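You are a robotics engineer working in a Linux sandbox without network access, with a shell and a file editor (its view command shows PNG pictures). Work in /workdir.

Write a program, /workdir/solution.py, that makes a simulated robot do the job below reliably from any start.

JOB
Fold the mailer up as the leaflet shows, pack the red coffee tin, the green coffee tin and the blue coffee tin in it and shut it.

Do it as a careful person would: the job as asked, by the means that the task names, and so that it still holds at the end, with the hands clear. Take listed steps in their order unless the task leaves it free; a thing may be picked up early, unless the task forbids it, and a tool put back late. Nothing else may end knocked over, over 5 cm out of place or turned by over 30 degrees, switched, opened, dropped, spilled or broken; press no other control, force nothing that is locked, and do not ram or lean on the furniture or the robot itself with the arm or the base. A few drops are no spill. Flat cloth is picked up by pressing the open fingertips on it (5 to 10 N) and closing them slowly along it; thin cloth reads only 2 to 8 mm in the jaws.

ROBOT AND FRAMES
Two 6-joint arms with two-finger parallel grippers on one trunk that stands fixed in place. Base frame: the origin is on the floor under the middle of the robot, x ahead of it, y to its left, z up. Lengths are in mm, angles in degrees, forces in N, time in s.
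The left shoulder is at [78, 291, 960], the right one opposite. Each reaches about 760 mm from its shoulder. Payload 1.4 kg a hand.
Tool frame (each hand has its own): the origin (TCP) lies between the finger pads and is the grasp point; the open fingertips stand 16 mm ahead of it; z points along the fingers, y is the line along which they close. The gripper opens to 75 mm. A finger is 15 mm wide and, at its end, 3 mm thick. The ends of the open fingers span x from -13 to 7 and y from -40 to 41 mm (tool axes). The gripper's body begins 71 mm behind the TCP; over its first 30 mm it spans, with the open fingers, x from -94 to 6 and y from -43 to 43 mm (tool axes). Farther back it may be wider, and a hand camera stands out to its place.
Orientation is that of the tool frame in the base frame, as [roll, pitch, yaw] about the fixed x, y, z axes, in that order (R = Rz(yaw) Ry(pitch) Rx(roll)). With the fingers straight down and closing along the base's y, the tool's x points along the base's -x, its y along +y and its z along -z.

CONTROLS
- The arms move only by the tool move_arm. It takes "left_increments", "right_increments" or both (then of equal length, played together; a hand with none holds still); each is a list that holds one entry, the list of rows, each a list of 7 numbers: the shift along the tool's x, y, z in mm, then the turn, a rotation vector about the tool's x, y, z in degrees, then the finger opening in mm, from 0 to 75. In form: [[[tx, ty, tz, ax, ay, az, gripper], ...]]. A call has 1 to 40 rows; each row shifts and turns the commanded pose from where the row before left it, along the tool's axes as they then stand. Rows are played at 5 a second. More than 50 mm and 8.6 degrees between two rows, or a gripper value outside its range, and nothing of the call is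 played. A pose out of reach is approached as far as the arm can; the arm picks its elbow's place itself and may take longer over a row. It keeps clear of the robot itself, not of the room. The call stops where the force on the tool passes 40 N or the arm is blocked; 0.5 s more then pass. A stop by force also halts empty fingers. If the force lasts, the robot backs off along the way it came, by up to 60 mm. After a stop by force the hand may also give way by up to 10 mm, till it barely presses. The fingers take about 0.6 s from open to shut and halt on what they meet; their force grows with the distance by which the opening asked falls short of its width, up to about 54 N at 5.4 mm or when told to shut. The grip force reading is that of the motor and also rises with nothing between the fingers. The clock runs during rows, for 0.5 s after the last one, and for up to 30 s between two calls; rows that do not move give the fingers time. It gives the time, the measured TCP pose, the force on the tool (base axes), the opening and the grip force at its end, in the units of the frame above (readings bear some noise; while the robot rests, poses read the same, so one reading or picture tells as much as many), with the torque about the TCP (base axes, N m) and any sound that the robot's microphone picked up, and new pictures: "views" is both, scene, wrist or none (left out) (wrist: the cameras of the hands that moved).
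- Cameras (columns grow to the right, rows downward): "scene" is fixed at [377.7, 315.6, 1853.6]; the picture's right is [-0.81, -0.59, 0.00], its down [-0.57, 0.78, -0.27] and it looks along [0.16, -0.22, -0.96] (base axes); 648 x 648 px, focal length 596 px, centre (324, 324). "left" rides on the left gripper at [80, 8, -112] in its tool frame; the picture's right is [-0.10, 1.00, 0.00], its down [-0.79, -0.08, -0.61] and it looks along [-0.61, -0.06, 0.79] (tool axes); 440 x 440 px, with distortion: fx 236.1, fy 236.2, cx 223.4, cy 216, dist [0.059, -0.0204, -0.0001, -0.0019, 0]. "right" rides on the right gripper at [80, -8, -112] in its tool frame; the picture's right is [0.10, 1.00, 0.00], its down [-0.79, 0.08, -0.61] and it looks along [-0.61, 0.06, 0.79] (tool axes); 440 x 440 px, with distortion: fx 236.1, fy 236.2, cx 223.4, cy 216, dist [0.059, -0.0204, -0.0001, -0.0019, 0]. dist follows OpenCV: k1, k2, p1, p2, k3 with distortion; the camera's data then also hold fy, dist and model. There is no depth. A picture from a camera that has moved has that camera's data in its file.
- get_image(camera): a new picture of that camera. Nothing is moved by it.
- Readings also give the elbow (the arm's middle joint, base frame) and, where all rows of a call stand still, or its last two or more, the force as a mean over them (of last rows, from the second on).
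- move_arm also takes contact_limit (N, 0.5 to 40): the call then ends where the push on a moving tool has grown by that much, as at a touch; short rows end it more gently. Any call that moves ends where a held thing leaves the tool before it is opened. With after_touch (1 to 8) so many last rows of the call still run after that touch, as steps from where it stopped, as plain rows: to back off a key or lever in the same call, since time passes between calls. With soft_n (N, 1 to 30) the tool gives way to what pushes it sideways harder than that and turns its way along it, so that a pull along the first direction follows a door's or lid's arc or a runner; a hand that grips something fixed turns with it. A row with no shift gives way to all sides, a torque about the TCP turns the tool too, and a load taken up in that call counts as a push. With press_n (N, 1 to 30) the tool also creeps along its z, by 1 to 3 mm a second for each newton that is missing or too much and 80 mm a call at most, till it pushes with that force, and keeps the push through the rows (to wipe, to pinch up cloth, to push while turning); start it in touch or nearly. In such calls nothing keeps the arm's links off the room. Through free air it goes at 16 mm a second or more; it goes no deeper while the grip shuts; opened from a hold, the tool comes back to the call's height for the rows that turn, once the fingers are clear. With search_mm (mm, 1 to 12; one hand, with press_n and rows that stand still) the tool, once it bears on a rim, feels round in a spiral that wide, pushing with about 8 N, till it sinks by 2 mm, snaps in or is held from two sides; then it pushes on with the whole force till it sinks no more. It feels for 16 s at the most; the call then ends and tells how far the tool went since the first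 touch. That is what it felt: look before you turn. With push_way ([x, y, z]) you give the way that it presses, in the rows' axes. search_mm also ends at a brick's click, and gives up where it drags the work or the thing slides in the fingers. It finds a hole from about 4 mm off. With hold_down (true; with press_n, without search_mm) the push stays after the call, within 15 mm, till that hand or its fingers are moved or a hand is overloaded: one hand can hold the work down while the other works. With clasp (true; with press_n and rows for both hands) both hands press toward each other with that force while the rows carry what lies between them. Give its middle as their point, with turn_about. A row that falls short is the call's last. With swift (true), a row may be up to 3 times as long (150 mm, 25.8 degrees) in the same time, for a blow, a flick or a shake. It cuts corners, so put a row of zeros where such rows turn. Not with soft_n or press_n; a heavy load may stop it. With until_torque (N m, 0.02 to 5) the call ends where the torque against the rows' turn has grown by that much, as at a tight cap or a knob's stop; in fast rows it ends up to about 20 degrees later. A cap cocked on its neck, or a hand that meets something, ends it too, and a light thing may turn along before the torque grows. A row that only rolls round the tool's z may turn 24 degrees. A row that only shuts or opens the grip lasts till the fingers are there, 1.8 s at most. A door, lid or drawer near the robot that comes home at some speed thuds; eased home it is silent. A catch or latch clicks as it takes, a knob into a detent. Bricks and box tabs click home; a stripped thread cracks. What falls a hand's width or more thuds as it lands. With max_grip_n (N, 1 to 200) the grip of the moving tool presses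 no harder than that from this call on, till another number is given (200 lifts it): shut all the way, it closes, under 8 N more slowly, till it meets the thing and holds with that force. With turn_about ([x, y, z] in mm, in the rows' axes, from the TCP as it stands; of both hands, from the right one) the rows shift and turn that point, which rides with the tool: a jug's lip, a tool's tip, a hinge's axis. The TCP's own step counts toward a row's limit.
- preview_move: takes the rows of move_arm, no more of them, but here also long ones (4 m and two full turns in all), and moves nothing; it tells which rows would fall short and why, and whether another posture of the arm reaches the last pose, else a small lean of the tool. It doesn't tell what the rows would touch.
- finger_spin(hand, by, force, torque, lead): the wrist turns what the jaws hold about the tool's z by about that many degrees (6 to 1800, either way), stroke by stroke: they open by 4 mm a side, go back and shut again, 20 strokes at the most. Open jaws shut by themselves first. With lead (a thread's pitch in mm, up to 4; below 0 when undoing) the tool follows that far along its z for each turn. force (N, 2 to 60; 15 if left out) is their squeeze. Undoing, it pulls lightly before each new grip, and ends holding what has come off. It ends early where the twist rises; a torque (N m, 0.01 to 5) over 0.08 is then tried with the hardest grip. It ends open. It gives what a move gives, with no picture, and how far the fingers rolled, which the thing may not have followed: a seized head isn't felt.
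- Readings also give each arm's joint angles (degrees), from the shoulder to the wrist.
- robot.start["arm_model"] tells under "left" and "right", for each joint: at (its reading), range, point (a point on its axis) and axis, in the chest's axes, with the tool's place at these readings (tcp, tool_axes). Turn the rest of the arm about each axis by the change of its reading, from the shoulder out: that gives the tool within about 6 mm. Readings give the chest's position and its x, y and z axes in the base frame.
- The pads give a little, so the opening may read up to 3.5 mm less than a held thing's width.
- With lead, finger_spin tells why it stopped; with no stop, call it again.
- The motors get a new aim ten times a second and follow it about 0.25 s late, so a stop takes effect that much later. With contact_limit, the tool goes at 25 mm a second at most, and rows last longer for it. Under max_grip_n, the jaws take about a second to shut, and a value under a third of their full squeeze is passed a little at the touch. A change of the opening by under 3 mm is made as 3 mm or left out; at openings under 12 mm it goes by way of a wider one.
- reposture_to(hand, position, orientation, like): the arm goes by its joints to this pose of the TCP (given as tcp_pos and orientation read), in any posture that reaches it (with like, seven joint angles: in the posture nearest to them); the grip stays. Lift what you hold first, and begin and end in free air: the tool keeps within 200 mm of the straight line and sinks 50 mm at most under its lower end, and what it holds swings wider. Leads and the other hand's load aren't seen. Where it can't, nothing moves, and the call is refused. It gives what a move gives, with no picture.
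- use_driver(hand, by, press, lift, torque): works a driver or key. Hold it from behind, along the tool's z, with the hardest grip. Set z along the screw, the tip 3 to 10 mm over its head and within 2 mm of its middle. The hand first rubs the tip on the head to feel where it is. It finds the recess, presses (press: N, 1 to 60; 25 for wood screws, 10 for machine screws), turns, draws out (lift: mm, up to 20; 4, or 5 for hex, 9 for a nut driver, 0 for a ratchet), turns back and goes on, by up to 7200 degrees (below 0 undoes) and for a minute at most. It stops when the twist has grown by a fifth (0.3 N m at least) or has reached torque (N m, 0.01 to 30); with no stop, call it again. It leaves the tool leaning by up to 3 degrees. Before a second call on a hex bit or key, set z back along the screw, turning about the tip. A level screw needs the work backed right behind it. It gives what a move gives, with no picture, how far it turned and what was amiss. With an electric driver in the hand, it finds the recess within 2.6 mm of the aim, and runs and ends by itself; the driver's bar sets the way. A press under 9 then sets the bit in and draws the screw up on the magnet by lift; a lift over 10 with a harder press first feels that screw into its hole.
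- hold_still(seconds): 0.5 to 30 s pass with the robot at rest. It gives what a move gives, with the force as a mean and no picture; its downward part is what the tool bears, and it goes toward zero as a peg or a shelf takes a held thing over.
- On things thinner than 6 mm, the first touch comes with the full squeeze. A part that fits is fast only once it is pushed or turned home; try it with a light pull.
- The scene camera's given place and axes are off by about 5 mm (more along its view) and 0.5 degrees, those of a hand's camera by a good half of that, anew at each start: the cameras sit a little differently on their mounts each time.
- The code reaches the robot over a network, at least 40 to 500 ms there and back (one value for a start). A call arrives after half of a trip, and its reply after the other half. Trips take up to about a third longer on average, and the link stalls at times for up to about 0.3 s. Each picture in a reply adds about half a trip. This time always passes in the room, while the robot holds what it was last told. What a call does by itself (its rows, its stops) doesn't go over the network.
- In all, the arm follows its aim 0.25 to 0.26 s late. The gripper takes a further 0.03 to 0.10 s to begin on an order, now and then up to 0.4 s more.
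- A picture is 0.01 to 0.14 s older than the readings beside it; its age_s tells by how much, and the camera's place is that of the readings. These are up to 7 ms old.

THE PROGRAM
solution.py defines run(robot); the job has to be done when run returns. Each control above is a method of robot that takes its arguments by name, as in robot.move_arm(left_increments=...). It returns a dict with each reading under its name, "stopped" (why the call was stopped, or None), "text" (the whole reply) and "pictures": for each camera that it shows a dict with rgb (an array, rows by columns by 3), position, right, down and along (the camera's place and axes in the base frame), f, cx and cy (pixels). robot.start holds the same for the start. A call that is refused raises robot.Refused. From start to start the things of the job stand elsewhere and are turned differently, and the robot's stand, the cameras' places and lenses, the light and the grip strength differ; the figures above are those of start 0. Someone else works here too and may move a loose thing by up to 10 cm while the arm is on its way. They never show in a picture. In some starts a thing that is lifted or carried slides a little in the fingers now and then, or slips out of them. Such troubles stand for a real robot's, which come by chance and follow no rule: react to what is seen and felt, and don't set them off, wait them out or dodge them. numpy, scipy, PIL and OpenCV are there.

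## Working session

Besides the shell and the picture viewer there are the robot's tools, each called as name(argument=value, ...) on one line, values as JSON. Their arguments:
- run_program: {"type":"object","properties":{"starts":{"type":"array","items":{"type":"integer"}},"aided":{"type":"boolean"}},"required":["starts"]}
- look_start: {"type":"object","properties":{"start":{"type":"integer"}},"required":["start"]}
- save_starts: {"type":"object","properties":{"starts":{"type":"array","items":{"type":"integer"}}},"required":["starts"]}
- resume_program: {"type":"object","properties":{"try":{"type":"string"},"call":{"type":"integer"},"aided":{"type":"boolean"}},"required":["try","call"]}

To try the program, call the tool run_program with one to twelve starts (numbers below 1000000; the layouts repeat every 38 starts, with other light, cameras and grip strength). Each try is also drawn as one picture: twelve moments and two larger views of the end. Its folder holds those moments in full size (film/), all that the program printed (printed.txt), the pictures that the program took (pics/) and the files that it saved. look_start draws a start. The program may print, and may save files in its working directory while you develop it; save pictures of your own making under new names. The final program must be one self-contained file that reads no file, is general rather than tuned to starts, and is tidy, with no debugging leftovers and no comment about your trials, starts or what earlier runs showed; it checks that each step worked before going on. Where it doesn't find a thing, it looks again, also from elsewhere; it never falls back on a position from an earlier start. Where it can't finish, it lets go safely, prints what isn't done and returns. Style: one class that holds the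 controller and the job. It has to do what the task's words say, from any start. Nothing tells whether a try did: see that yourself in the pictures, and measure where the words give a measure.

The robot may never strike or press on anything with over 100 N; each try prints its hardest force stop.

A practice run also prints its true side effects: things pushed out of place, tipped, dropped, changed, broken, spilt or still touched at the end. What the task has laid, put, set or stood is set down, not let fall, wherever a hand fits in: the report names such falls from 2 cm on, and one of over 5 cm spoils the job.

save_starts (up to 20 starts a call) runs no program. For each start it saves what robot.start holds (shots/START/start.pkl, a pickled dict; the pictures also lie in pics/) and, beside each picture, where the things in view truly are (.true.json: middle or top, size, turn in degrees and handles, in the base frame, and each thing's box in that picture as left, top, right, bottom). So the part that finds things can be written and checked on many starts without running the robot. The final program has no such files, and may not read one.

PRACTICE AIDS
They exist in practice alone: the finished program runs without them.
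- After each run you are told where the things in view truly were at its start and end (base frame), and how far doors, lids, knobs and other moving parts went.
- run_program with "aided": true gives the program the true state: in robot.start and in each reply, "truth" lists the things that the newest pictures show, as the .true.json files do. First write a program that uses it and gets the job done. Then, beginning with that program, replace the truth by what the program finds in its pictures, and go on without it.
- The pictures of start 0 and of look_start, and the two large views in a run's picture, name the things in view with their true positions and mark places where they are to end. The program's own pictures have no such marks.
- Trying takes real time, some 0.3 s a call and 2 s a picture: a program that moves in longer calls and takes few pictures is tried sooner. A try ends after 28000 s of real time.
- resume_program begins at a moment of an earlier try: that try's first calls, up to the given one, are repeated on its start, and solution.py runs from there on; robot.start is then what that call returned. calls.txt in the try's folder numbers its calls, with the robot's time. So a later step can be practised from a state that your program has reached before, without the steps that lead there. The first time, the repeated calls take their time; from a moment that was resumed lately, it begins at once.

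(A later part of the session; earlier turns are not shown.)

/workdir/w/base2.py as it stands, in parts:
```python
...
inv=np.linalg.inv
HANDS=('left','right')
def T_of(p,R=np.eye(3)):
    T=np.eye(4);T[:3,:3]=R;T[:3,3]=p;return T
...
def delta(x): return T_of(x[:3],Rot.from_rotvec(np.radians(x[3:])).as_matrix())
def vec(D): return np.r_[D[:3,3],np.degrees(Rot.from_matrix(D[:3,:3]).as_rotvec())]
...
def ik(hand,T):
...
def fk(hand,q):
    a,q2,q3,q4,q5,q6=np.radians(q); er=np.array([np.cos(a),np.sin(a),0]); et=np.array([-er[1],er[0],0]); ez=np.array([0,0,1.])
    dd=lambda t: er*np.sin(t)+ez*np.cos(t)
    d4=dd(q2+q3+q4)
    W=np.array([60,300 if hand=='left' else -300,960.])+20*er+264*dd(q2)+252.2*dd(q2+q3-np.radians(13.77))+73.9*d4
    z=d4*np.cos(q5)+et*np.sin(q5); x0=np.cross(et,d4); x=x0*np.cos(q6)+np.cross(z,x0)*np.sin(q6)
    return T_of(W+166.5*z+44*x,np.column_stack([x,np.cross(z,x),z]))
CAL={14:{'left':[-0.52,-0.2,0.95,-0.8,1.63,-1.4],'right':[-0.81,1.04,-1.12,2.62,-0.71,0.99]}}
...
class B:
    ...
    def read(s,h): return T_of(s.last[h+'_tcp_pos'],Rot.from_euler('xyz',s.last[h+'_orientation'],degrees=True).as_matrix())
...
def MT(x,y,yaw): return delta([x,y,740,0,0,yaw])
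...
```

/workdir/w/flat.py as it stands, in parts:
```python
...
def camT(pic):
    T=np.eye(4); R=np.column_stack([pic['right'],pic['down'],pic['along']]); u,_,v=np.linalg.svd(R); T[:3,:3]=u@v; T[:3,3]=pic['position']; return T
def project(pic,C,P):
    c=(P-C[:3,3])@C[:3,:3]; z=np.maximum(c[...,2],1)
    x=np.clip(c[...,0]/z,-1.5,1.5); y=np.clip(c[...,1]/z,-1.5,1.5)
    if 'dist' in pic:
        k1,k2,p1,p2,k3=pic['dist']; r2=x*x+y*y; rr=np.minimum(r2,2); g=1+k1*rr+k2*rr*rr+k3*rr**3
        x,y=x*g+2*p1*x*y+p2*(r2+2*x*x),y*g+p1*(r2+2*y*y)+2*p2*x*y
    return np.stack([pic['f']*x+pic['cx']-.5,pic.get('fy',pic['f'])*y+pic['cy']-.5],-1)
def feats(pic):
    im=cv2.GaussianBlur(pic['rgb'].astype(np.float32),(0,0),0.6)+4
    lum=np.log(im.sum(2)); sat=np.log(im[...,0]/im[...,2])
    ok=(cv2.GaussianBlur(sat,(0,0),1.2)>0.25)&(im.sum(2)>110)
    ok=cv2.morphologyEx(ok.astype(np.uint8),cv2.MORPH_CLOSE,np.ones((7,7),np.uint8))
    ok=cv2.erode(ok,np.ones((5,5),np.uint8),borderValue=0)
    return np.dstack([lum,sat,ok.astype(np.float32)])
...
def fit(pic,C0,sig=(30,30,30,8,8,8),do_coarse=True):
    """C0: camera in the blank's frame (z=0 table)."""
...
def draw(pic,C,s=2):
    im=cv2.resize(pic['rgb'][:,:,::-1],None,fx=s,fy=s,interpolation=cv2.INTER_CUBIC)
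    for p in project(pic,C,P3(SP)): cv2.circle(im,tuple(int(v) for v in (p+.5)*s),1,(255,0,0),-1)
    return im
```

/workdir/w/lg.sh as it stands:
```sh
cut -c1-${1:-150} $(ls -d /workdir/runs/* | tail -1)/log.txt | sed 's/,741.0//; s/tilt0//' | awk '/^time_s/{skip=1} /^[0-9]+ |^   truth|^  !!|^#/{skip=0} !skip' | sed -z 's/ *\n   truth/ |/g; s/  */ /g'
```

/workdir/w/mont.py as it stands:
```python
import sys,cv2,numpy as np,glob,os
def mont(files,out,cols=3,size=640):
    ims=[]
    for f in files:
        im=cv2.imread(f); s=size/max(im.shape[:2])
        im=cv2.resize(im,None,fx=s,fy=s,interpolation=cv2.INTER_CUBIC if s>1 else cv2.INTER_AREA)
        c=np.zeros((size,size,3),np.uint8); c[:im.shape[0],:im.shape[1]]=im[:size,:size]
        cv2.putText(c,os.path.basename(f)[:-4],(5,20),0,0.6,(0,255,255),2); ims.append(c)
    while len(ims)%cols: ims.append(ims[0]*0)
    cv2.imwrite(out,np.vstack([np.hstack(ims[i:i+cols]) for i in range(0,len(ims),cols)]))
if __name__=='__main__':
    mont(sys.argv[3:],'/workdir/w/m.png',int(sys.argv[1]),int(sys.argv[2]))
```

run_program(starts=[14])

```text
start 14: the program ran to its end; ended at 37 s after 18 calls; force stops 0; side effects: none; picture: runs/022_start14/film.png
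truly, at the start (base frame, mm): mailer middle [353.0, 66.0, 741.0], turned -102.0 degrees; coffee tin middle [488.0, -280.0, 768.0], turned 64.0 degrees; mailer inside top [357.0, 65.0, 743.0], turned -102.0 degrees; coffee tin middle [579.0, -307.0, 768.0], turned 73.0 degrees; coffee tin middle [670.0, -334.0, 768.0], turned 82.0 degrees; mailer front wall middle [258.0, 86.0, 741.0], turned to 0.0 degrees (shut 90.0, open 0.0); mailer right front ear middle [231.0, -46.0, 741.0], turned to -0.0 degrees (shut 90.0, open 0.0); mailer right outer wall middle [324.0, -71.0, 741.0], turned to 0.0 degrees (shut 90.0, open 0.0); mailer right wall top middle [317.0, -106.0, 741.0], turned to 0.0 degrees (shut 90.0, open 0.0); mailer right inner wall middle [310.0, -139.0, 741.0], turned to 0.0 degrees (shut 90.0, open 0.0); mailer back wall middle [449.0, 45.0, 741.0], turned to -0.0 degrees (shut 90.0, open 0.0); mailer right back ear middle [420.0, -86.0, 741.0], turned to 0.0 degrees (shut 90.0, open 0.0); mailer left front ear middle [286.0, 217.0, 741.0], turned to -0.0 degrees (shut 90.0, open 0.0); mailer left outer wall middle [382.0, 202.0, 741.0], turned to 0.0 degrees (shut 90.0, open 0.0); mailer left wall top middle [389.0, 237.0, 741.0], turned to 0.0 degrees (shut 90.0, open 0.0); mailer left back ear middle [476.0, 177.0, 741.0], turned to 0.0 degrees (shut 90.0, open 0.0)
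truly, at the end (base frame, mm): mailer middle [386.0, 50.0, 742.0], turned -110.0 degrees; coffee tin middle [488.0, -280.0, 768.0], turned 64.0 degrees; mailer inside top [389.0, 49.0, 743.0], turned -110.0 degrees; coffee tin middle [579.0, -307.0, 768.0], turned 73.0 degrees; coffee tin middle [670.0, -334.0, 768.0], turned 82.0 degrees; mailer right front ear middle [249.0, -44.0, 742.0], turned to 0.0 degrees (shut 90.0, open 0.0); mailer right outer wall middle [338.0, -82.0, 742.0], turned to -0.0 degrees (shut 90.0, open 0.0); mailer right wall top middle [326.0, -115.0, 742.0], turned to 0.0 degrees (shut 90.0, open 0.0); mailer right inner wall middle [315.0, -147.0, 742.0], turned to 0.0 degrees (shut 90.0, open 0.0); mailer front wall middle [294.0, 83.0, 742.0], turned to 0.0 degrees (shut 90.0, open 0.0); mailer right back ear middle [431.0, -110.0, 742.0], turned to 0.0 degrees (shut 90.0, open 0.0); mailer left inner wall middle [457.0, 247.0, 742.0], turned to 0.0 degrees (shut 90.0, open 0.0); mailer left front ear middle [340.0, 210.0, 742.0], turned to 0.0 degrees (shut 90.0, open 0.0); mailer left wall top middle [445.0, 214.0, 742.0], turned to -0.0 degrees (shut 90.0, open 0.0); mailer left outer wall middle [433.0, 182.0, 742.0], turned to -0.0 degrees (shut 90.0, open 0.0); mailer back wall middle [478.0, 17.0, 742.0], turned to -0.0 degrees (shut 90.0, open 0.0)
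truly, parts that move: mailer front wall turns from 90 (shut) to 0 (open) degrees: 0 at the start, 0 to 0 on the way, 0 at the end; mailer right front ear turns from 90 (shut) to 0 (open) degrees: -0 at the start, -0 to -0 on the way, 0 at the end; mailer right outer wall turns from 90 (shut) to 0 (open) degrees: 0 at the start, 0 to 0 on the way, -0 at the end; mailer right wall top turns from 90 (shut) to 0 (open) degrees: 0 at the start, 0 to 0 on the way, 0 at the end; mailer right inner wall turns from 90 (shut) to 0 (open) degrees: 0 at the start, 0 to 0 on the way, 0 at the end; mailer back wall turns from 90 (shut) to 0 (open) degrees: -0 at the start, -0 to -0 on the way, -0 at the end; mailer right back ear turns from 90 (shut) to 0 (open) degrees: 0 at the start, 0 to 0 on the way, 0 at the end; mailer left front ear turns from 90 (shut) to 0 (open) degrees: -0 at the start, -0 to -0 on the way, 0 at the end
```

```bash
cd /workdir; w/lg.sh 200; ls runs/022_start14/pics/*.png | tr '\n' ' '; python3 w/mont.py 4 400 $(ls runs/022_start14/pics/*_left.png | sed -n '2,5p') $(ls runs/022_start14/pics/*_right.png | sed -n '2,5p')
```

```text
2 a l [-205.5 2. 62.5] e [-0.5 -0.5 2.5] r [ 0. -0.2 -0.4] F [ 0.2 -0.6 0.7] w 74.8 | 
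3 a l [-204.8 3. 9.2] e [0.2 0.5 1.2] r [ 0.2 -0.2 -0.3] F [ 0.1 -0.3 0.8] w 74.8 | 
4 a l [-204.8 2.9 8.4] e [0.2 0.4 0.4] r [-0.1 -0.1 -0.1] F [-0.1 0.6 -0.1] w 39.8 | 
5 a l [-204.9 2.8 8.4] e [0.1 0.3 0.4] r [-0.1 -0.1 -0.1] F [-0.1 -0.1 -0.1] w 0.0 | 
6 a l [-137.3 -95.6 6.7] e [-2.3 -1.1 -1.3] r [-0. -0.3 -0.3] F [-0.1 1.7 -0.8] w 75.0 | 
7 a l [-136.1 -94.9 28.2] e [-1.1 -0.4 0.2] r [0. 0.5 0.1] F [ 0.5 -1.5 0.8] w 75.0 | 
8 a l [-135.1 -94.4 8.9] e [-0.1 0.1 0.9] r [ 0.2 0.1 -0.2] F [ 0. -0.3 0.7] w 0.0 | 
9 a l [-99.6 42.4 9.7] e [0.4 0.2 0.6] r [-0.3 0.1 -0.2] F [-0.1 -1.8 1.2] w 75.0 | 
12 a r [203.1 2.2 61.9] e [-1.9 -0.3 1.9] r [0.1 0.2 0.3] F [ 1.1 -1.6 -0.2] w 75.0 | 
13 a r [203.1 2.5 10.4] e [-1.9 -0. 2.4] r [-0.1 0.1 0.2] F [-0.1 -0.1 0.8] w 75.0 | 
14 a r [203.6 3. 9.9] e [-1.4 0.5 1.9] r [-0.1 0.1 0.1] F [ 0. -0.4 0.8] w 40.0 | 
15 a r [203.5 2.9 9.7] e [-1.5 0.4 1.7] r [-0.1 0.1 0.1] F [0. 0.1 0.1] w 0.0 | 
16 a r [133.8 -94.9 8.4] e [-1.2 -0.4 0.4] r [0. 0. 0.3] F [ 1.4 -0.7 0.8] w 74.8 | 
17 a r [135.4 -94.2 27.2] e [ 0.4 0.3 -0.8] r [ 0.1 -0.3 -0. ] F [-1.4 1. -1.7] w 74.8 | 
 !! a right hand out of reach, approached as far as the arm can: row 1 (row 1: the arm would meet the robot's body; short by 17.0 mm and 0.0 degrees)
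18 a r [134.8 -93.7 24.2] e [-0.2 0.8 16.2] r [ 0. 0.1 -0. ] F [-0.6 0.5 0.5] w 0.0 | 
# calls 18
runs/022_start14/pics/000_left.png runs/022_start14/pics/000_right.png runs/022_start14/pics/000_scene.png runs/022_start14/pics/002_left.png runs/022_start14/pics/004_left.png runs/022_start14/pics/005_left.png runs/022_start14/pics/006_left.png runs/022_start14/pics/008_left.png runs/022_start14/pics/009_left.png runs/022_start14/pics/010_left.png runs/022_start14/pics/012_left.png runs/022_start14/pics/016_right.png runs/022_start14/pics/017_right.png runs/022_start14/pics/018_right.png runs/022_start14/pics/020_right.png runs/022_start14/pics/021_right.png runs/022_start14/pics/022_right.png runs/022_start14/pics/024_right.png 
```

View /workdir/w/m.png

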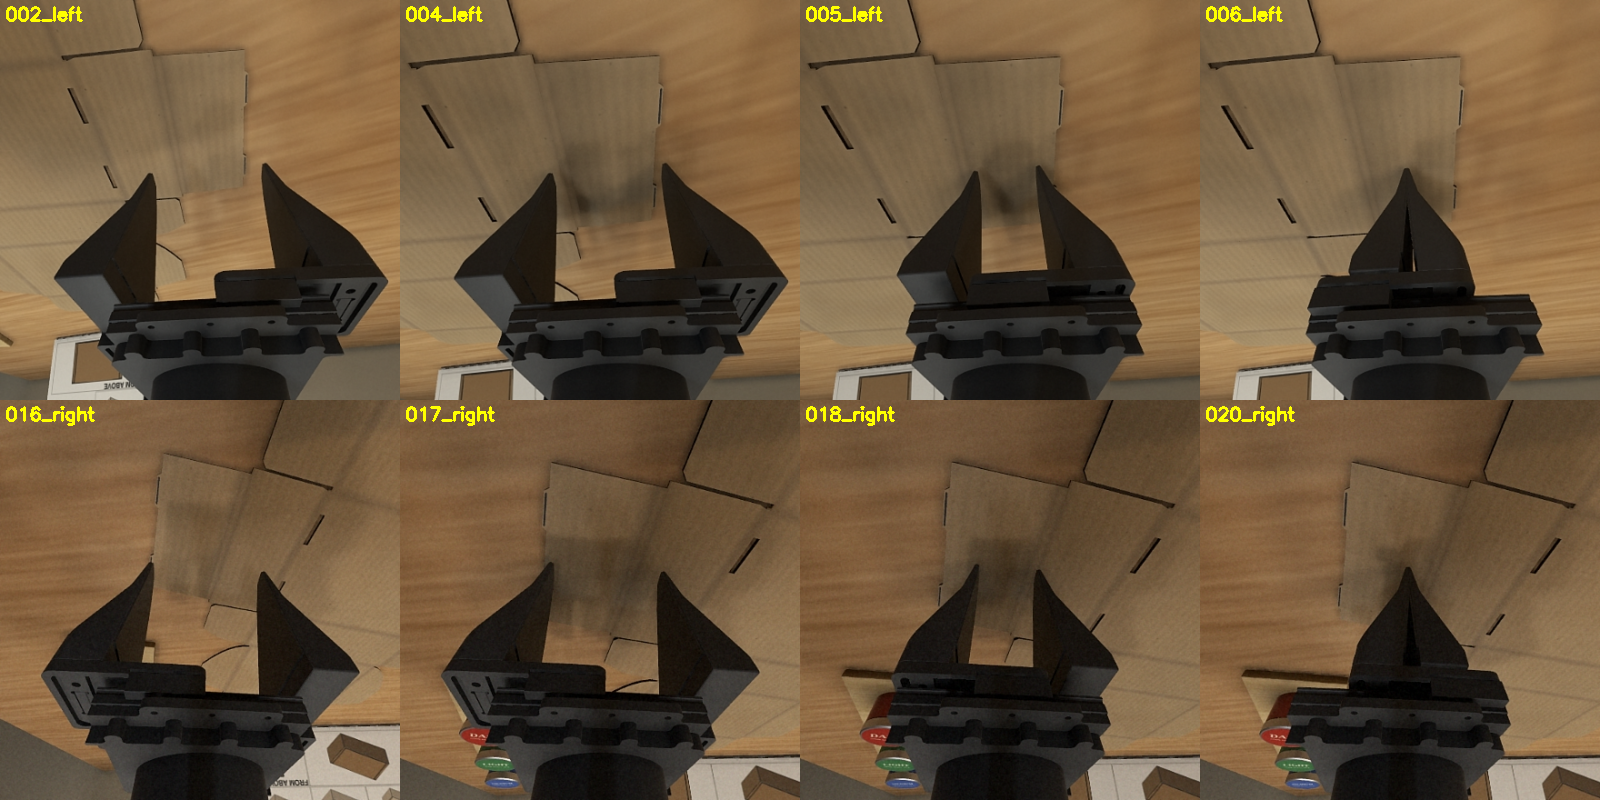

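```bash
cd /workdir; cat > w/t7.py <<'E'
import sys;sys.path.insert(0,'w')
RESUME=None
exec(open('w/base2.py').read())
import flat
log=pickle.load(open('runs/022_start14/log.pkl','rb'))
ims=[]
for k,(tag,cmd,r) in enumerate(log):
    for h,pic in (r.get('pictures') or {}).items():
        if h=='scene': continue
        T=T_of(r[h+'_tcp_pos'],Rot.from_euler('xyz',r[h+'_orientation'],degrees=True).as_matrix())
        X=inv(T)@flat.camT(pic); Tc=fk(h,ik(h,T)[0]+CAL[14][h])
        M=MT(353,66,-102) if h=='left' else MT(386,50,-110)
        C,i=flat.fit(pic,inv(M)@Tc@X,sig=(10,10,10,3,3,3),do_coarse=False)
        Tv=C@inv(X); Tp=inv(M)@Tc
        print(k,h,i['inl'],'tip seen-pred',((Tv-Tp)@[0,0,16,1])[:3],'rot',vec(Tv@inv(Tp))[3:],'sd',np.sqrt(np.diag(i['cov'])))
        w=r[h+'_grip_width']
        if k in(2,4,12,14):
            pts=np.array([[x,s*(w/2+t),16] for x in(8,) for s in(1,-1) for t in(0,2.75)])
            q=flat.project(pic,X,pts); im=cv2.resize(pic['rgb'][160:215,140:320,::-1],None,fx=7,fy=7,interpolation=cv2.INTER_CUBIC)
            for p in q: cv2.circle(im,tuple(((p+.5-[140,160])*7).astype(int)),2,(0,255,0),-1)
            ims.append(im)
cv2.imwrite('w/m.png',np.vstack([np.hstack([a[:,:1260] for a in ims[i:i+1]]) for i in range(4)])[::2,::2])
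E
python3 w/t7.py
```

```text
1 left 15 tip seen-pred [-0.  0.  0.] rot [0. 0. 0.] sd [3.9 6.4 9.1 1.3 1.  0.9]
2 left 6 tip seen-pred [0. 0. 0.] rot [ 0. -0. -0.] sd [6.2 7.3 9.9 2.  2.  1.8]
3 left 5 tip seen-pred [-0.  0.  0.] rot [0. 0. 0.] sd [6.2 7.3 9.9 2.1 2.2 2.4]
4 left 8 tip seen-pred [-0.  0.  0.] rot [0. 0. 0.] sd [6.4 9.8 9.9 2.9 2.1 1.7]
5 left 3 tip seen-pred [ 0. -0.  0.] rot [ 0. -0.  0.] sd [6.  9.4 8.8 1.6 1.8 1.8]
6 left 4 tip seen-pred [-0.  0.  0.] rot [0. 0. 0.] sd [7.5 6.7 7.2 1.9 1.4 2.3]
7 left 2 tip seen-pred [ 0. -0.  0.] rot [ 0. -0. -0.] sd [9.4 9.3 9.8 1.7 1.2 1.8]
8 left 4 tip seen-pred [0. 0. 0.] rot [-0. -0.  0.] sd [7.2 6.8 8.6 2.2 1.7 2.1]
11 right 8 tip seen-pred [-0.  0.  0.] rot [0. 0. 0.] sd [6.  7.3 9.4 1.5 1.3 1.3]
12 right 2 tip seen-pred [-0.  0.  0.] rot [0. 0. 0.] sd [10.   8.4  9.8  1.8  3.   3. ]
13 right 3 tip seen-pred [-0. -0.  0.] rot [0. 0. 0.] sd [7.2 7.5 9.9 2.1 2.1 3. ]
14 right 6 tip seen-pred [-0.  0.  0.] rot [0. 0. 0.] sd [6.4 8.3 7.  2.9 2.  1.9]
15 right 2 tip seen-pred [0. 0. 0.] rot [ 0. -0. -0.] sd [6.2 9.8 9.1 2.9 1.9 2.3]
16 right 16 tip seen-pred [ 0.  0. -0.] rot [-0. -0. -0.] sd [7.8 7.6 9.7 1.  1.  1.4]
17 right 31 tip seen-pred [ 0.  0. -0.] rot [-0. -0. -0.] sd [7.6 8.9 9.6 0.9 1.  0.8]
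```

View /workdir/w/m.png

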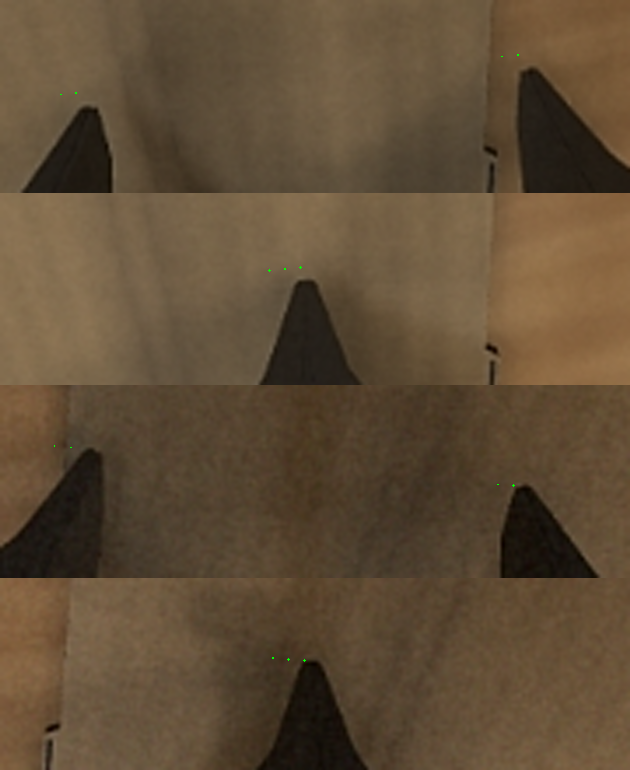

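```bash
cd /workdir; cat > w/t8.py <<'E'
import sys;sys.path.insert(0,'w')
RESUME=None
exec(open('w/base2.py').read())
import flat
log=pickle.load(open('runs/022_start14/log.pkl','rb'))
ims=[]
for k in(1,2,12,15):
    tag,cmd,r=log[k]
    for h,pic in (r.get('pictures') or {}).items():
        T=T_of(r[h+'_tcp_pos'],Rot.from_euler('xyz',r[h+'_orientation'],degrees=True).as_matrix())
        X=inv(T)@flat.camT(pic); Tc=fk(h,ik(h,T)[0]+CAL[14][h])
        M=MT(353,66,-102) if h=='left' else MT(386,50,-110)
        im=flat.draw(pic,inv(M)@Tc@X,s=1); ok=flat.feats(pic)[...,2]; im[ok<.5]//=2; ims.append(im)
cv2.imwrite('w/m.png',np.hstack(ims))
E
python3 w/t8.py
```

```text
(no output)
```

View /workdir/w/m.png

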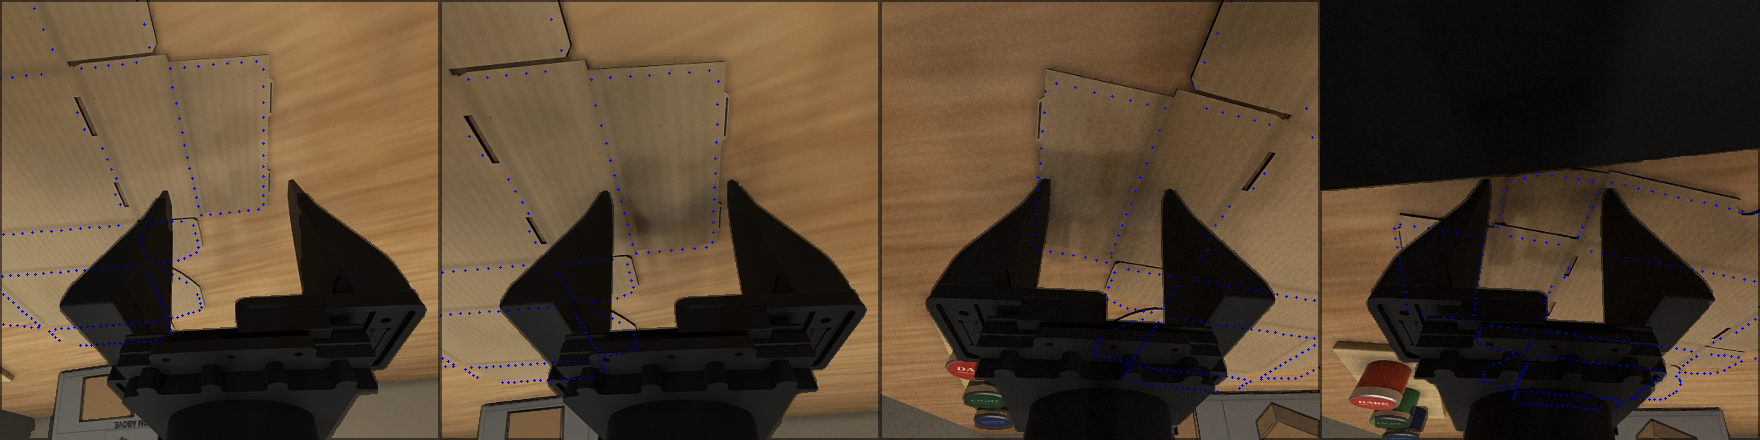

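```bash
cd /workdir; cat > w/t9.py <<'E'
import sys;sys.path.insert(0,'w')
RESUME=None
exec(open('w/base2.py').read())
import flat
def apex(pic,q):
    x0,y0=int(q[0])-22,int(q[1])-20
    g=pic['rgb'][y0:y0+46,x0:x0+45].astype(np.float32).sum(2)
    fg=np.percentile(g[-8:],10); bg=np.median(g[:8])
    if bg<2*fg+30: return None
    n,lab=cv2.connectedComponents(cv2.morphologyEx((g<fg+.4*(bg-fg)).astype(np.uint8),cv2.MORPH_OPEN,np.ones((3,3),np.uint8)))
    if n<2 or not lab[-1].any(): return None
    m=(lab==np.bincount(lab[-1][lab[-1]>0]).argmax()).astype(np.uint8); top=np.nonzero(m.any(1))[0][0]
    if top<4 or top>34: return None
    near=cv2.dilate(m,np.ones((5,5),np.uint8))>0; ring=(cv2.dilate(m,np.ones((9,9),np.uint8))>0)&~near; ring[top+8:]=False
    bg=np.median(g[ring]); fg=np.median(g[top+3:top+10][cv2.erode(m,np.ones((3,3),np.uint8))[top+3:top+10]>0])
    a=np.clip((bg-g)/(bg-fg),0,1)*near; c=np.r_[0,np.cumsum(a.sum(1))]
    A=45*(pic['f']/236)**2
    y=np.interp(A,c+np.arange(len(c))*1e-6,np.arange(len(c))); w=np.clip(y-np.arange(len(a)),0,1)[:,None]*a
    return np.array([x0+(w*np.arange(45)).sum()/w.sum(),y0+(w*np.arange(46)[:,None]).sum()/w.sum()])
if __name__=='__main__':
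  out={h:[] for h in HANDS}
  for s in range(38):
    d=pickle.load(open(f'shots/{s}/start.pkl','rb'))
    for h in HANDS:
        pic=d['pictures'][h]; T=T_of(d[h+'_tcp_pos'],Rot.from_euler('xyz',d[h+'_orientation'],degrees=True).as_matrix()); X=inv(T)@flat.camT(pic); w=d[h+'_grip_width']
        P=np.array([[6,k*(w/2+1.4),13] for k in(1,-1)]); q=flat.project(pic,X,P); a=[apex(pic,x) for x in q]
        if any(x is None for x in a): continue
        out[h].append((np.array(a)-q).ravel())
        if s<3: print(s,h,X[:3,3],pic['f'],pic['cx'],pic['cy'],out[h][-1])
  for h in HANDS:
    o=np.array(out[h]); print(h,len(o),'mean',o.mean(0),'sd',o.std(0),'diff',(o[:,:2]-o[:,2:]).mean(0),(o[:,:2]-o[:,2:]).std(0),'max',abs(o-o.mean(0)).max(0))
E
python3 w/t9.py
```

```text
0 left [  80.3    7.5 -111.8] 236.1 223.4 216.0 [2.3 2.7 2.4 2. ]
0 right [  79.2   -8.8 -111.3] 236.1 223.4 216.0 [-1.3  0.8 -3.3  1.3]
1 left [  80.3    7.9 -111.6] 236.1 223.4 216.0 [-1.3  6.4 -1.1  6.3]
1 right [  79.6   -9.4 -111.2] 236.1 223.4 216.0 [-1.8  6.1 -0.9  6.6]
2 left [  80.1    8.4 -111.7] 236.1 223.4 216.0 [-3.3 -3.9 -5.4 -3.3]
2 right [  80.7   -7.  -111.5] 236.1 223.4 216.0 [ 7.7 -3.9  1.1 -4.3]
left 38 mean [ 1.7  1.7 -0.1  1.8] sd [2.9 3.4 3.2 3.2] diff [ 1.8 -0.1] [3.  0.6] max [7.2 9.6 7.3 8.6]
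right 30 mean [1.5 1.2 0.2 1.1] sd [3.3 2.9 4.5 3.1] diff [1.2 0. ] [3.6 0.9] max [ 7.1  6.9 10.5  7.1]
```

```bash
cd /workdir; cat w/t2.py; cat > w/t10.py <<'E'
import sys;sys.path.insert(0,'w')
from t9 import *
from scipy.optimize import least_squares
np.set_printoptions(precision=2)
out=pickle.load(open('w/cal.pkl','rb'))
for run,M0 in(('004_start13',MT(360,104,-84)),('004_start14',MT(353,66,-102))):
    log=pickle.load(open(f'runs/{run}/log.pkl','rb')); tips={h:[] for h in HANDS}
    for e in log:
        r=e[-1]
        for h in HANDS:
            pic=(r.get('pictures') or {}).get(h)
            if pic is None or h+'_tcp_pos' not in r: continue
            T=T_of(r[h+'_tcp_pos'],Rot.from_euler('xyz',r[h+'_orientation'],degrees=True).as_matrix()); X=inv(T)@flat.camT(pic); w=r[h+'_grip_width']
            P=np.array([[5.3,k*(w/2+1.8),12.4] for k in(1,-1)]); a=[apex(pic,x) for x in flat.project(pic,X,P)]
            if all(x is not None for x in a): tips[h].append((pic,X,P,np.array(a)))
    for h in HANDS: print(h,len(tips[h]),np.std([t[3].ravel() for t in tips[h]],0),np.mean([(t[3]-flat.project(t[0],t[1],t[2])).ravel() for t in tips[h]],0))
    data={h:[d for d in out[(run,h)] if d[2]['inl']>105] for h in HANDS}
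    for wt in(0,1):
        S=np.r_[20,20,3,[2,2,2,2,2,4,2,2,3,.3,.3,.3]*2]
        def res(x,raw=False):
            r=[]
            for k,h in enumerate(HANDS):
                p=x[3+12*k:][:12]
                for d in data[h]:
                    Tt=inv(M0@delta([x[0],x[1],0,0,0,x[2]]))@fk(h,ik(h,d[0])[0]+p[:6]); C=Tt@inv(d[0])@d[3]@delta(p[6:])
                    Cm=inv(M0)@d[1]@inv(d[0])@d[3]
                    e=vec(inv(C)@Cm); L=np.linalg.cholesky(inv(d[2]['cov']*2+np.diag([.3]*3+[.01]*3)))
                    r.append((Cm@inv(C)@Tt[:,3]-Tt[:,3])[:3] if raw else L.T@e)
                if not raw: r.append(wt*np.median([(a-flat.project(pic,X@delta(p[6:]),P)).ravel() for pic,X,P,a in tips[h]],0)/.4)
            return np.array(r) if raw else np.r_[np.concatenate(r),x/S]
        r=least_squares(res,np.zeros(27),x_scale=S,loss='soft_l1'); e=res(r.x,True)
        print(run,wt,round(r.cost,1),np.sqrt((e**2).mean(0)),'M',r.x[:3]); print('  L',r.x[3:15]); print('  R',r.x[15:])
E
python3 w/t10.py
```

```text
import sys;sys.path.insert(0,'w')
from flat import *; import pickle
from base0 import ik,fk,T_of
np.set_printoptions(precision=1,suppress=True,linewidth=200)
out={}
for run,c0,yaw in(('004_start13',[360,104],-84),('004_start14',[353,66],-102)):
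    log=pickle.load(open(f'runs/{run}/log.pkl','rb')); Bm=blankT(c0,yaw)
    for tag,cmd,r in log:
        for c,pic in (r.get('pictures') or {}).items():
            if c=='scene': continue
            C0=np.linalg.inv(Bm)@camT(pic); C,i=fit(pic,C0)
            T=T_of(r[c+'_tcp_pos'],Rot.from_euler('xyz',r[c+'_orientation'],degrees=True).as_matrix())
            Tt=Bm@C@np.linalg.inv(camT(pic))@T; D=np.linalg.inv(T)@Tt
            print(c[0],ik(c,T)[0].round(),'dW',(Tt-T)[:3,3],'rotT',np.degrees(Rot.from_matrix(D[:3,:3]).as_rotvec()),'dq',ik(c,Tt)[0]-ik(c,T)[0],i['n'],i['inl'])
            out.setdefault((run,c),[]).append((T,Tt,i,camT(pic),cmd[c]))
pickle.dump(out,open('w/cal.pkl','wb'))
left 14 [0.21 0.16 0.18 0.08] [-2.97  0.82 -1.92  1.05]
right 12 [0.09 0.11 0.26 0.28] [ 2.02  5.06 -0.15  5.31]
004_start13 0 77.9 [1.1  1.86 2.04] M [ 7.31 -4.74 -0.93]
  L [-0.09  0.15  0.26 -0.22 -1.3  -5.96 -0.14  0.1  -0.66  0.05  0.18  0.1 ]
  R [-0.95  0.81 -0.16  2.46 -2.06 -2.39 -1.03 -3.65  1.82  0.33  0.16  0.17]
004_start13 1 82.9 [1.08 1.92 2.01] M [ 7.85 -4.37 -0.88]
  L [-0.13  0.2   0.06 -0.06 -1.3  -6.18  1.03 -0.51 -0.46  0.01  0.05  0.17]
  R [-0.99  0.83 -0.01  2.3  -2.06 -2.49 -0.89 -2.43  1.57  0.4   0.15  0.18]
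left 13 [0.3  0.18 6.37 2.31] [ 4.97 -0.12  3.59 -0.73]
right 14 [0.11 0.07 0.11 0.07] [ 4.14 -2.64  8.14 -1.95]
004_start14 0 55.7 [1.   0.88 0.75] M [ 3.25 -2.83 -0.65]
  L [-1.03 -0.2   0.92 -0.78  1.62 -1.28 -3.37  1.32 -0.57  0.07 -0.01  0.09]
  R [-0.83  0.51 -0.05  2.17 -0.76  1.57 -2.56  0.17 -3.54 -0.38 -0.13  0.02]
004_start14 1 61.7 [1.13 0.99 0.74] M [ 3.58 -2.64 -0.7 ]
  L [-1.11 -0.16  0.71 -0.6   1.64 -1.27 -3.2   0.19 -0.4  -0.01 -0.01  0.06]
  R [-0.79  0.63 -0.    2.04 -0.8   1.75 -3.76  1.15 -4.26 -0.37 -0.03 -0.02]
```

```bash
cd /workdir; python3 - <<'E'
import pickle,numpy as np
log=pickle.load(open('runs/021_start14/log.pkl','rb'))
for tag,cmd,r in log:
    if tag in('press','close','rot','down'):
        h='left' if r['time_s']<55 else 'right'
        print(tag,h,r['time_s'],r[h+'_grip_width'],r[h+'_grasp_force'],r[h+'_contact_force'],r[h+'_torque'],r[h+'_tcp_pos'],r[h+'_orientation'])
print(log[30][2]['text'][:900])
E
python3 - <<'E'
import cv2,glob
fs=sorted(glob.glob('/workdir/runs/021_start14/pics/*scene.png'));print(fs[-4:])
E
```

```text
down left 6.8 0.0 46.3 [0.2, -0.3, 1.5] [0.01, 0.02, -0.01] [386.2, 199.7, 770.7] [-178.1, 0.1, 166.8]
press left 9.1 0.0 46.4 [-0.8, 0.0, 8.2] [0.0, 0.0, 0.0] [385.3, 201.0, 757.5] [-178.2, -0.1, 166.9]
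down left 22.7 74.8 0.1 [0.5, 0.4, 0.6] [0.05, 0.01, -0.01] [564.3, 225.8, 770.3] [-175.0, 20.1, 177.1]
press left 26.8 74.2 0.1 [1.8, -4.2, 17.8] [0.65, -0.07, 0.07] [560.2, 230.9, 755.1] [-176.8, 20.0, 176.0]
close left 29.0 60.2 14.9 [-1.4, 3.6, 20.0] [-0.57, -0.02, -0.11] [560.0, 233.7, 754.7] [-176.8, 19.8, 176.4]
rot left 30.7 58.8 7.8 [0.5, 1.4, 19.6] [-0.6, -0.02, -0.08] [558.3, 228.6, 760.5] [169.0, 18.4, 171.6]
rot left 33.1 49.0 12.1 [0.2, 5.1, 17.8] [-0.24, 0.0, -0.07] [558.7, 219.8, 766.1] [148.2, 15.3, 165.6]
down left 41.6 74.5 0.1 [-0.1, -0.2, 0.5] [0.05, 0.03, 0.03] [377.4, 320.4, 767.8] [-174.8, 0.5, 175.2]
press left 44.5 74.0 0.1 [0.5, -5.6, 18.5] [0.64, 0.02, -0.05] [377.9, 322.5, 755.5] [-175.7, 0.4, 175.5]
close left 46.5 67.0 9.7 [-0.3, -0.1, 15.7] [-0.26, 0.06, 0.02] [378.5, 323.9, 755.2] [-176.4, 0.2, 175.4]
rot left 48.2 66.5 7.1 [0.0, 1.7, 19.3] [-0.69, 0.08, 0.03] [377.5, 317.3, 761.8] [171.2, 0.3, 175.1]
rot left 50.5 57.0 17.0 [-2.7, 4.1, 20.2] [-0.36, 0.16, 0.04] [376.3, 304.4, 769.1] [147.5, -0.3, 175.7]
down right 60.9 75.0 0.0 [-1.1, -0.2, 0.9] [-0.04, -0.02, -0.06] [346.4, -87.2, 764.7] [174.2, 1.8, 177.6]
press right 64.0 74.5 0.0 [1.6, 4.7, 26.7] [-0.91, 0.22, 0.02] [343.6, -91.6, 757.5] [175.8, 1.4, 177.4]
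close right 66.5 47.8 7.2 [2.8, -1.0, 26.3] [-0.18, 0.24, 0.04] [342.7, -100.5, 756.3] [178.2, 1.7, 177.8]
rot right 68.4 20.8 0.1 [-0.9, -0.8, 19.5] [0.19, 0.08, -0.05] [344.8, -87.0, 758.5] [-171.1, 1.5, 177.5]
rot right 70.3 0.0 10.6 [-5.3, -5.7, 9.4] [-0.13, 0.14, 0.05] [351.9, -62.3, 754.2] [-150.7, 3.1, 175.7]
time_s: 66.5
left_tcp_pos: [348.5, 359.5, 929.3]
left_orientation: [-173.9, 0.6, 175.4]
left_contact_force: [0.8, 0.0, 0.4]
left_mean force: [0.43, 0.05, -0.52]
left_torque: [0.0, 0.0, 0.01]
left_grip_width: 75.0
left_grasp_force: 0.0
left_joint angles: [-12.5, 16.2, 0.0, 97.8, 67.3, 84.0, -17.2]
left_elbow: [151.1, 319.8, 1214.0]
right_tcp_pos: [342.7, -100.5, 756.3]
right_orientation: [178.2, 1.7, 177.8]
right_contact_force: [2.8, -1.0, 26.3]
right_mean force: [1.4, 0.77, 26.15]
right_torque: [-0.18, 0.24, 0.04]
right_grip_width: 47.8
right_grasp_force: 7.2
right_joint angles: [31.0, 38.5, 0.0, 107.2, 31.9, 89.4, 33.1]
right_elbow: [218.0, -204.9, 1166.9]
right joints allow a turn about the tool's z of: [80.0, -160.0]
chest position: [-0.3, 0.1, 960.0]
chest axes: [[1.0, 0.0, 0.0003], [0.0, 1.0, 0.0], [-0.0003, 0.0, 1.0]]
['/workdir/runs/021_start14/pics/030_scene.png', '/workdir/runs/021_start14/pics/038_scene.png', '/workdir/runs/021_start14/pics/039_scene.png', '/workdir/runs/021_start14/pics/042_scene.png']
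```

```bash
cd /workdir; python3 - <<'E'
RESUME=None
exec(open('w/base2.py').read())
log=pickle.load(open('runs/021_start14/log.pkl','rb'))
NEW={'left':[-1.11,-0.16,0.71,-0.6,1.64,-1.27],'right':[-0.79,0.63,0,2.04,-0.8,1.75]}
G=MT(353,66,-102)@delta([3.58,-2.64,0,0,0,-.7])@inv(MT(353,66,-102))
M=None
for tag,cmd,r in log:
    for t in r.get('truth') or []:
        if t['name']=='mailer': M=MT(*t['centre'][:2],t['yaw']); print('   M',tag,t['centre'],t['yaw'])
    if tag in('press','close','down') and M is not None:
        h='left' if r['time_s']<55 else 'right'; w=r[h+'_grip_width']
        T=T_of(r[h+'_tcp_pos'],Rot.from_euler('xyz',r[h+'_orientation'],degrees=True).as_matrix())
        P=np.array([[2.5,w/2,16,1],[2.5,-w/2,16,1]]).T
        print(tag,h,'old',(inv(M@T_of([.3,-1.4,0]))@fk(h,ik(h,T)[0]+CAL[14][h])@P)[:3].T.ravel(),'new',(inv(G@M)@fk(h,ik(h,T)[0]+NEW[h])@P)[:3].T.ravel())
E
```

```text
   M park [353.0, 66.0, 741.0] -102.0
   M over [353.0, 66.0, 741.0] -102.0
   M down [353.0, 66.0, 741.0] -102.0
down left old [-138.7    1.1   12.5 -138.7    1.1   12.5] new [-138.6    1.1   13.1 -138.6    1.1   13.1]
   M press [353.0, 66.0, 741.0] -102.0
press left old [-139.8   -0.2   -0.6 -139.8   -0.2   -0.6] new [-139.7   -0.2   -0.  -139.7   -0.2   -0. ]
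   M drag [360.0, 118.0, 741.0] -93.0
   M up [360.0, 119.0, 742.0] -93.0
   M up [360.0, 119.0, 742.0] -93.0
   M park [360.0, 119.0, 742.0] -93.0
   M pre [360.0, 119.0, 742.0] -93.0
   M down [360.0, 119.0, 742.0] -93.0
down left old [-153.1  201.5    9.6  -78.5  201.2   14.4] new [-153.3  201.2   10.3  -78.6  200.8   15. ]
   M press [360.0, 119.0, 742.0] -93.0
press left old [-158.2  197.3   -4.3  -84.1  196.3   -1.8] new [-158.4  197.    -3.7  -84.3  196.    -1.2]
   M close [361.0, 121.0, 742.0] -92.0
close left old [-148.6  198.3   -4.5  -88.4  196.9   -2.4] new [-148.8  198.    -3.8  -88.6  196.6   -1.8]
   M rot [361.0, 121.0, 742.0] -92.0
   M rot [360.0, 120.0, 742.0] -93.0
   M back [360.0, 120.0, 742.0] -93.0
   M open [359.0, 117.0, 742.0] -94.0
   M off [359.0, 117.0, 742.0] -94.0
   M pre [359.0, 117.0, 742.0] -94.0
   M down [359.0, 117.0, 742.0] -94.0
down left old [-241.     0.     7.4 -166.7    0.1   12.1] new [-241.    -0.2    8.  -166.6   -0.2   12.6]
   M press [359.0, 117.0, 742.0] -94.0
press left old [-243.1    0.1   -4.1 -169.2    0.6   -0.6] new [-243.1   -0.1   -3.6 -169.2    0.3   -0.1]
   M close [359.0, 117.0, 742.0] -94.0
close left old [-241.3    0.7   -3.8 -174.4    1.    -1.5] new [-241.3    0.4   -3.3 -174.3    0.7   -1. ]
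   M rot [359.0, 117.0, 742.0] -94.0
   M rot [359.0, 114.0, 742.0] -94.0
   M back [359.0, 114.0, 742.0] -94.0
   M open [358.0, 108.0, 742.0] -94.0
   M off [358.0, 108.0, 742.0] -94.0
   M park [358.0, 108.0, 742.0] -94.0
   M pre [358.0, 108.0, 742.0] -94.0
   M down [358.0, 108.0, 742.0] -94.0
down right old [165.2  -0.    9.2 240.1  -0.3   4.2] new [164.2   0.4   7.9 239.    0.    3.1]
   M press [358.0, 108.0, 742.0] -94.0
press right old [170.5  -2.6   1.1 244.9  -3.1  -1.8] new [169.5  -2.1  -0.1 243.9  -2.7  -2.8]
   M close [358.0, 108.0, 742.0] -94.0
close right old [193.4  -3.2  -1.4 241.2  -3.2  -1.3] new [192.4  -2.7  -2.5 240.2  -2.7  -2.3]
   M rot [358.0, 107.0, 742.0] -94.0
   M rot [365.0, 112.0, 741.0] -93.0
   M back [365.0, 112.0, 742.0] -93.0
   M open [364.0, 122.0, 742.0] -95.0
   M off [364.0, 122.0, 742.0] -95.0
```

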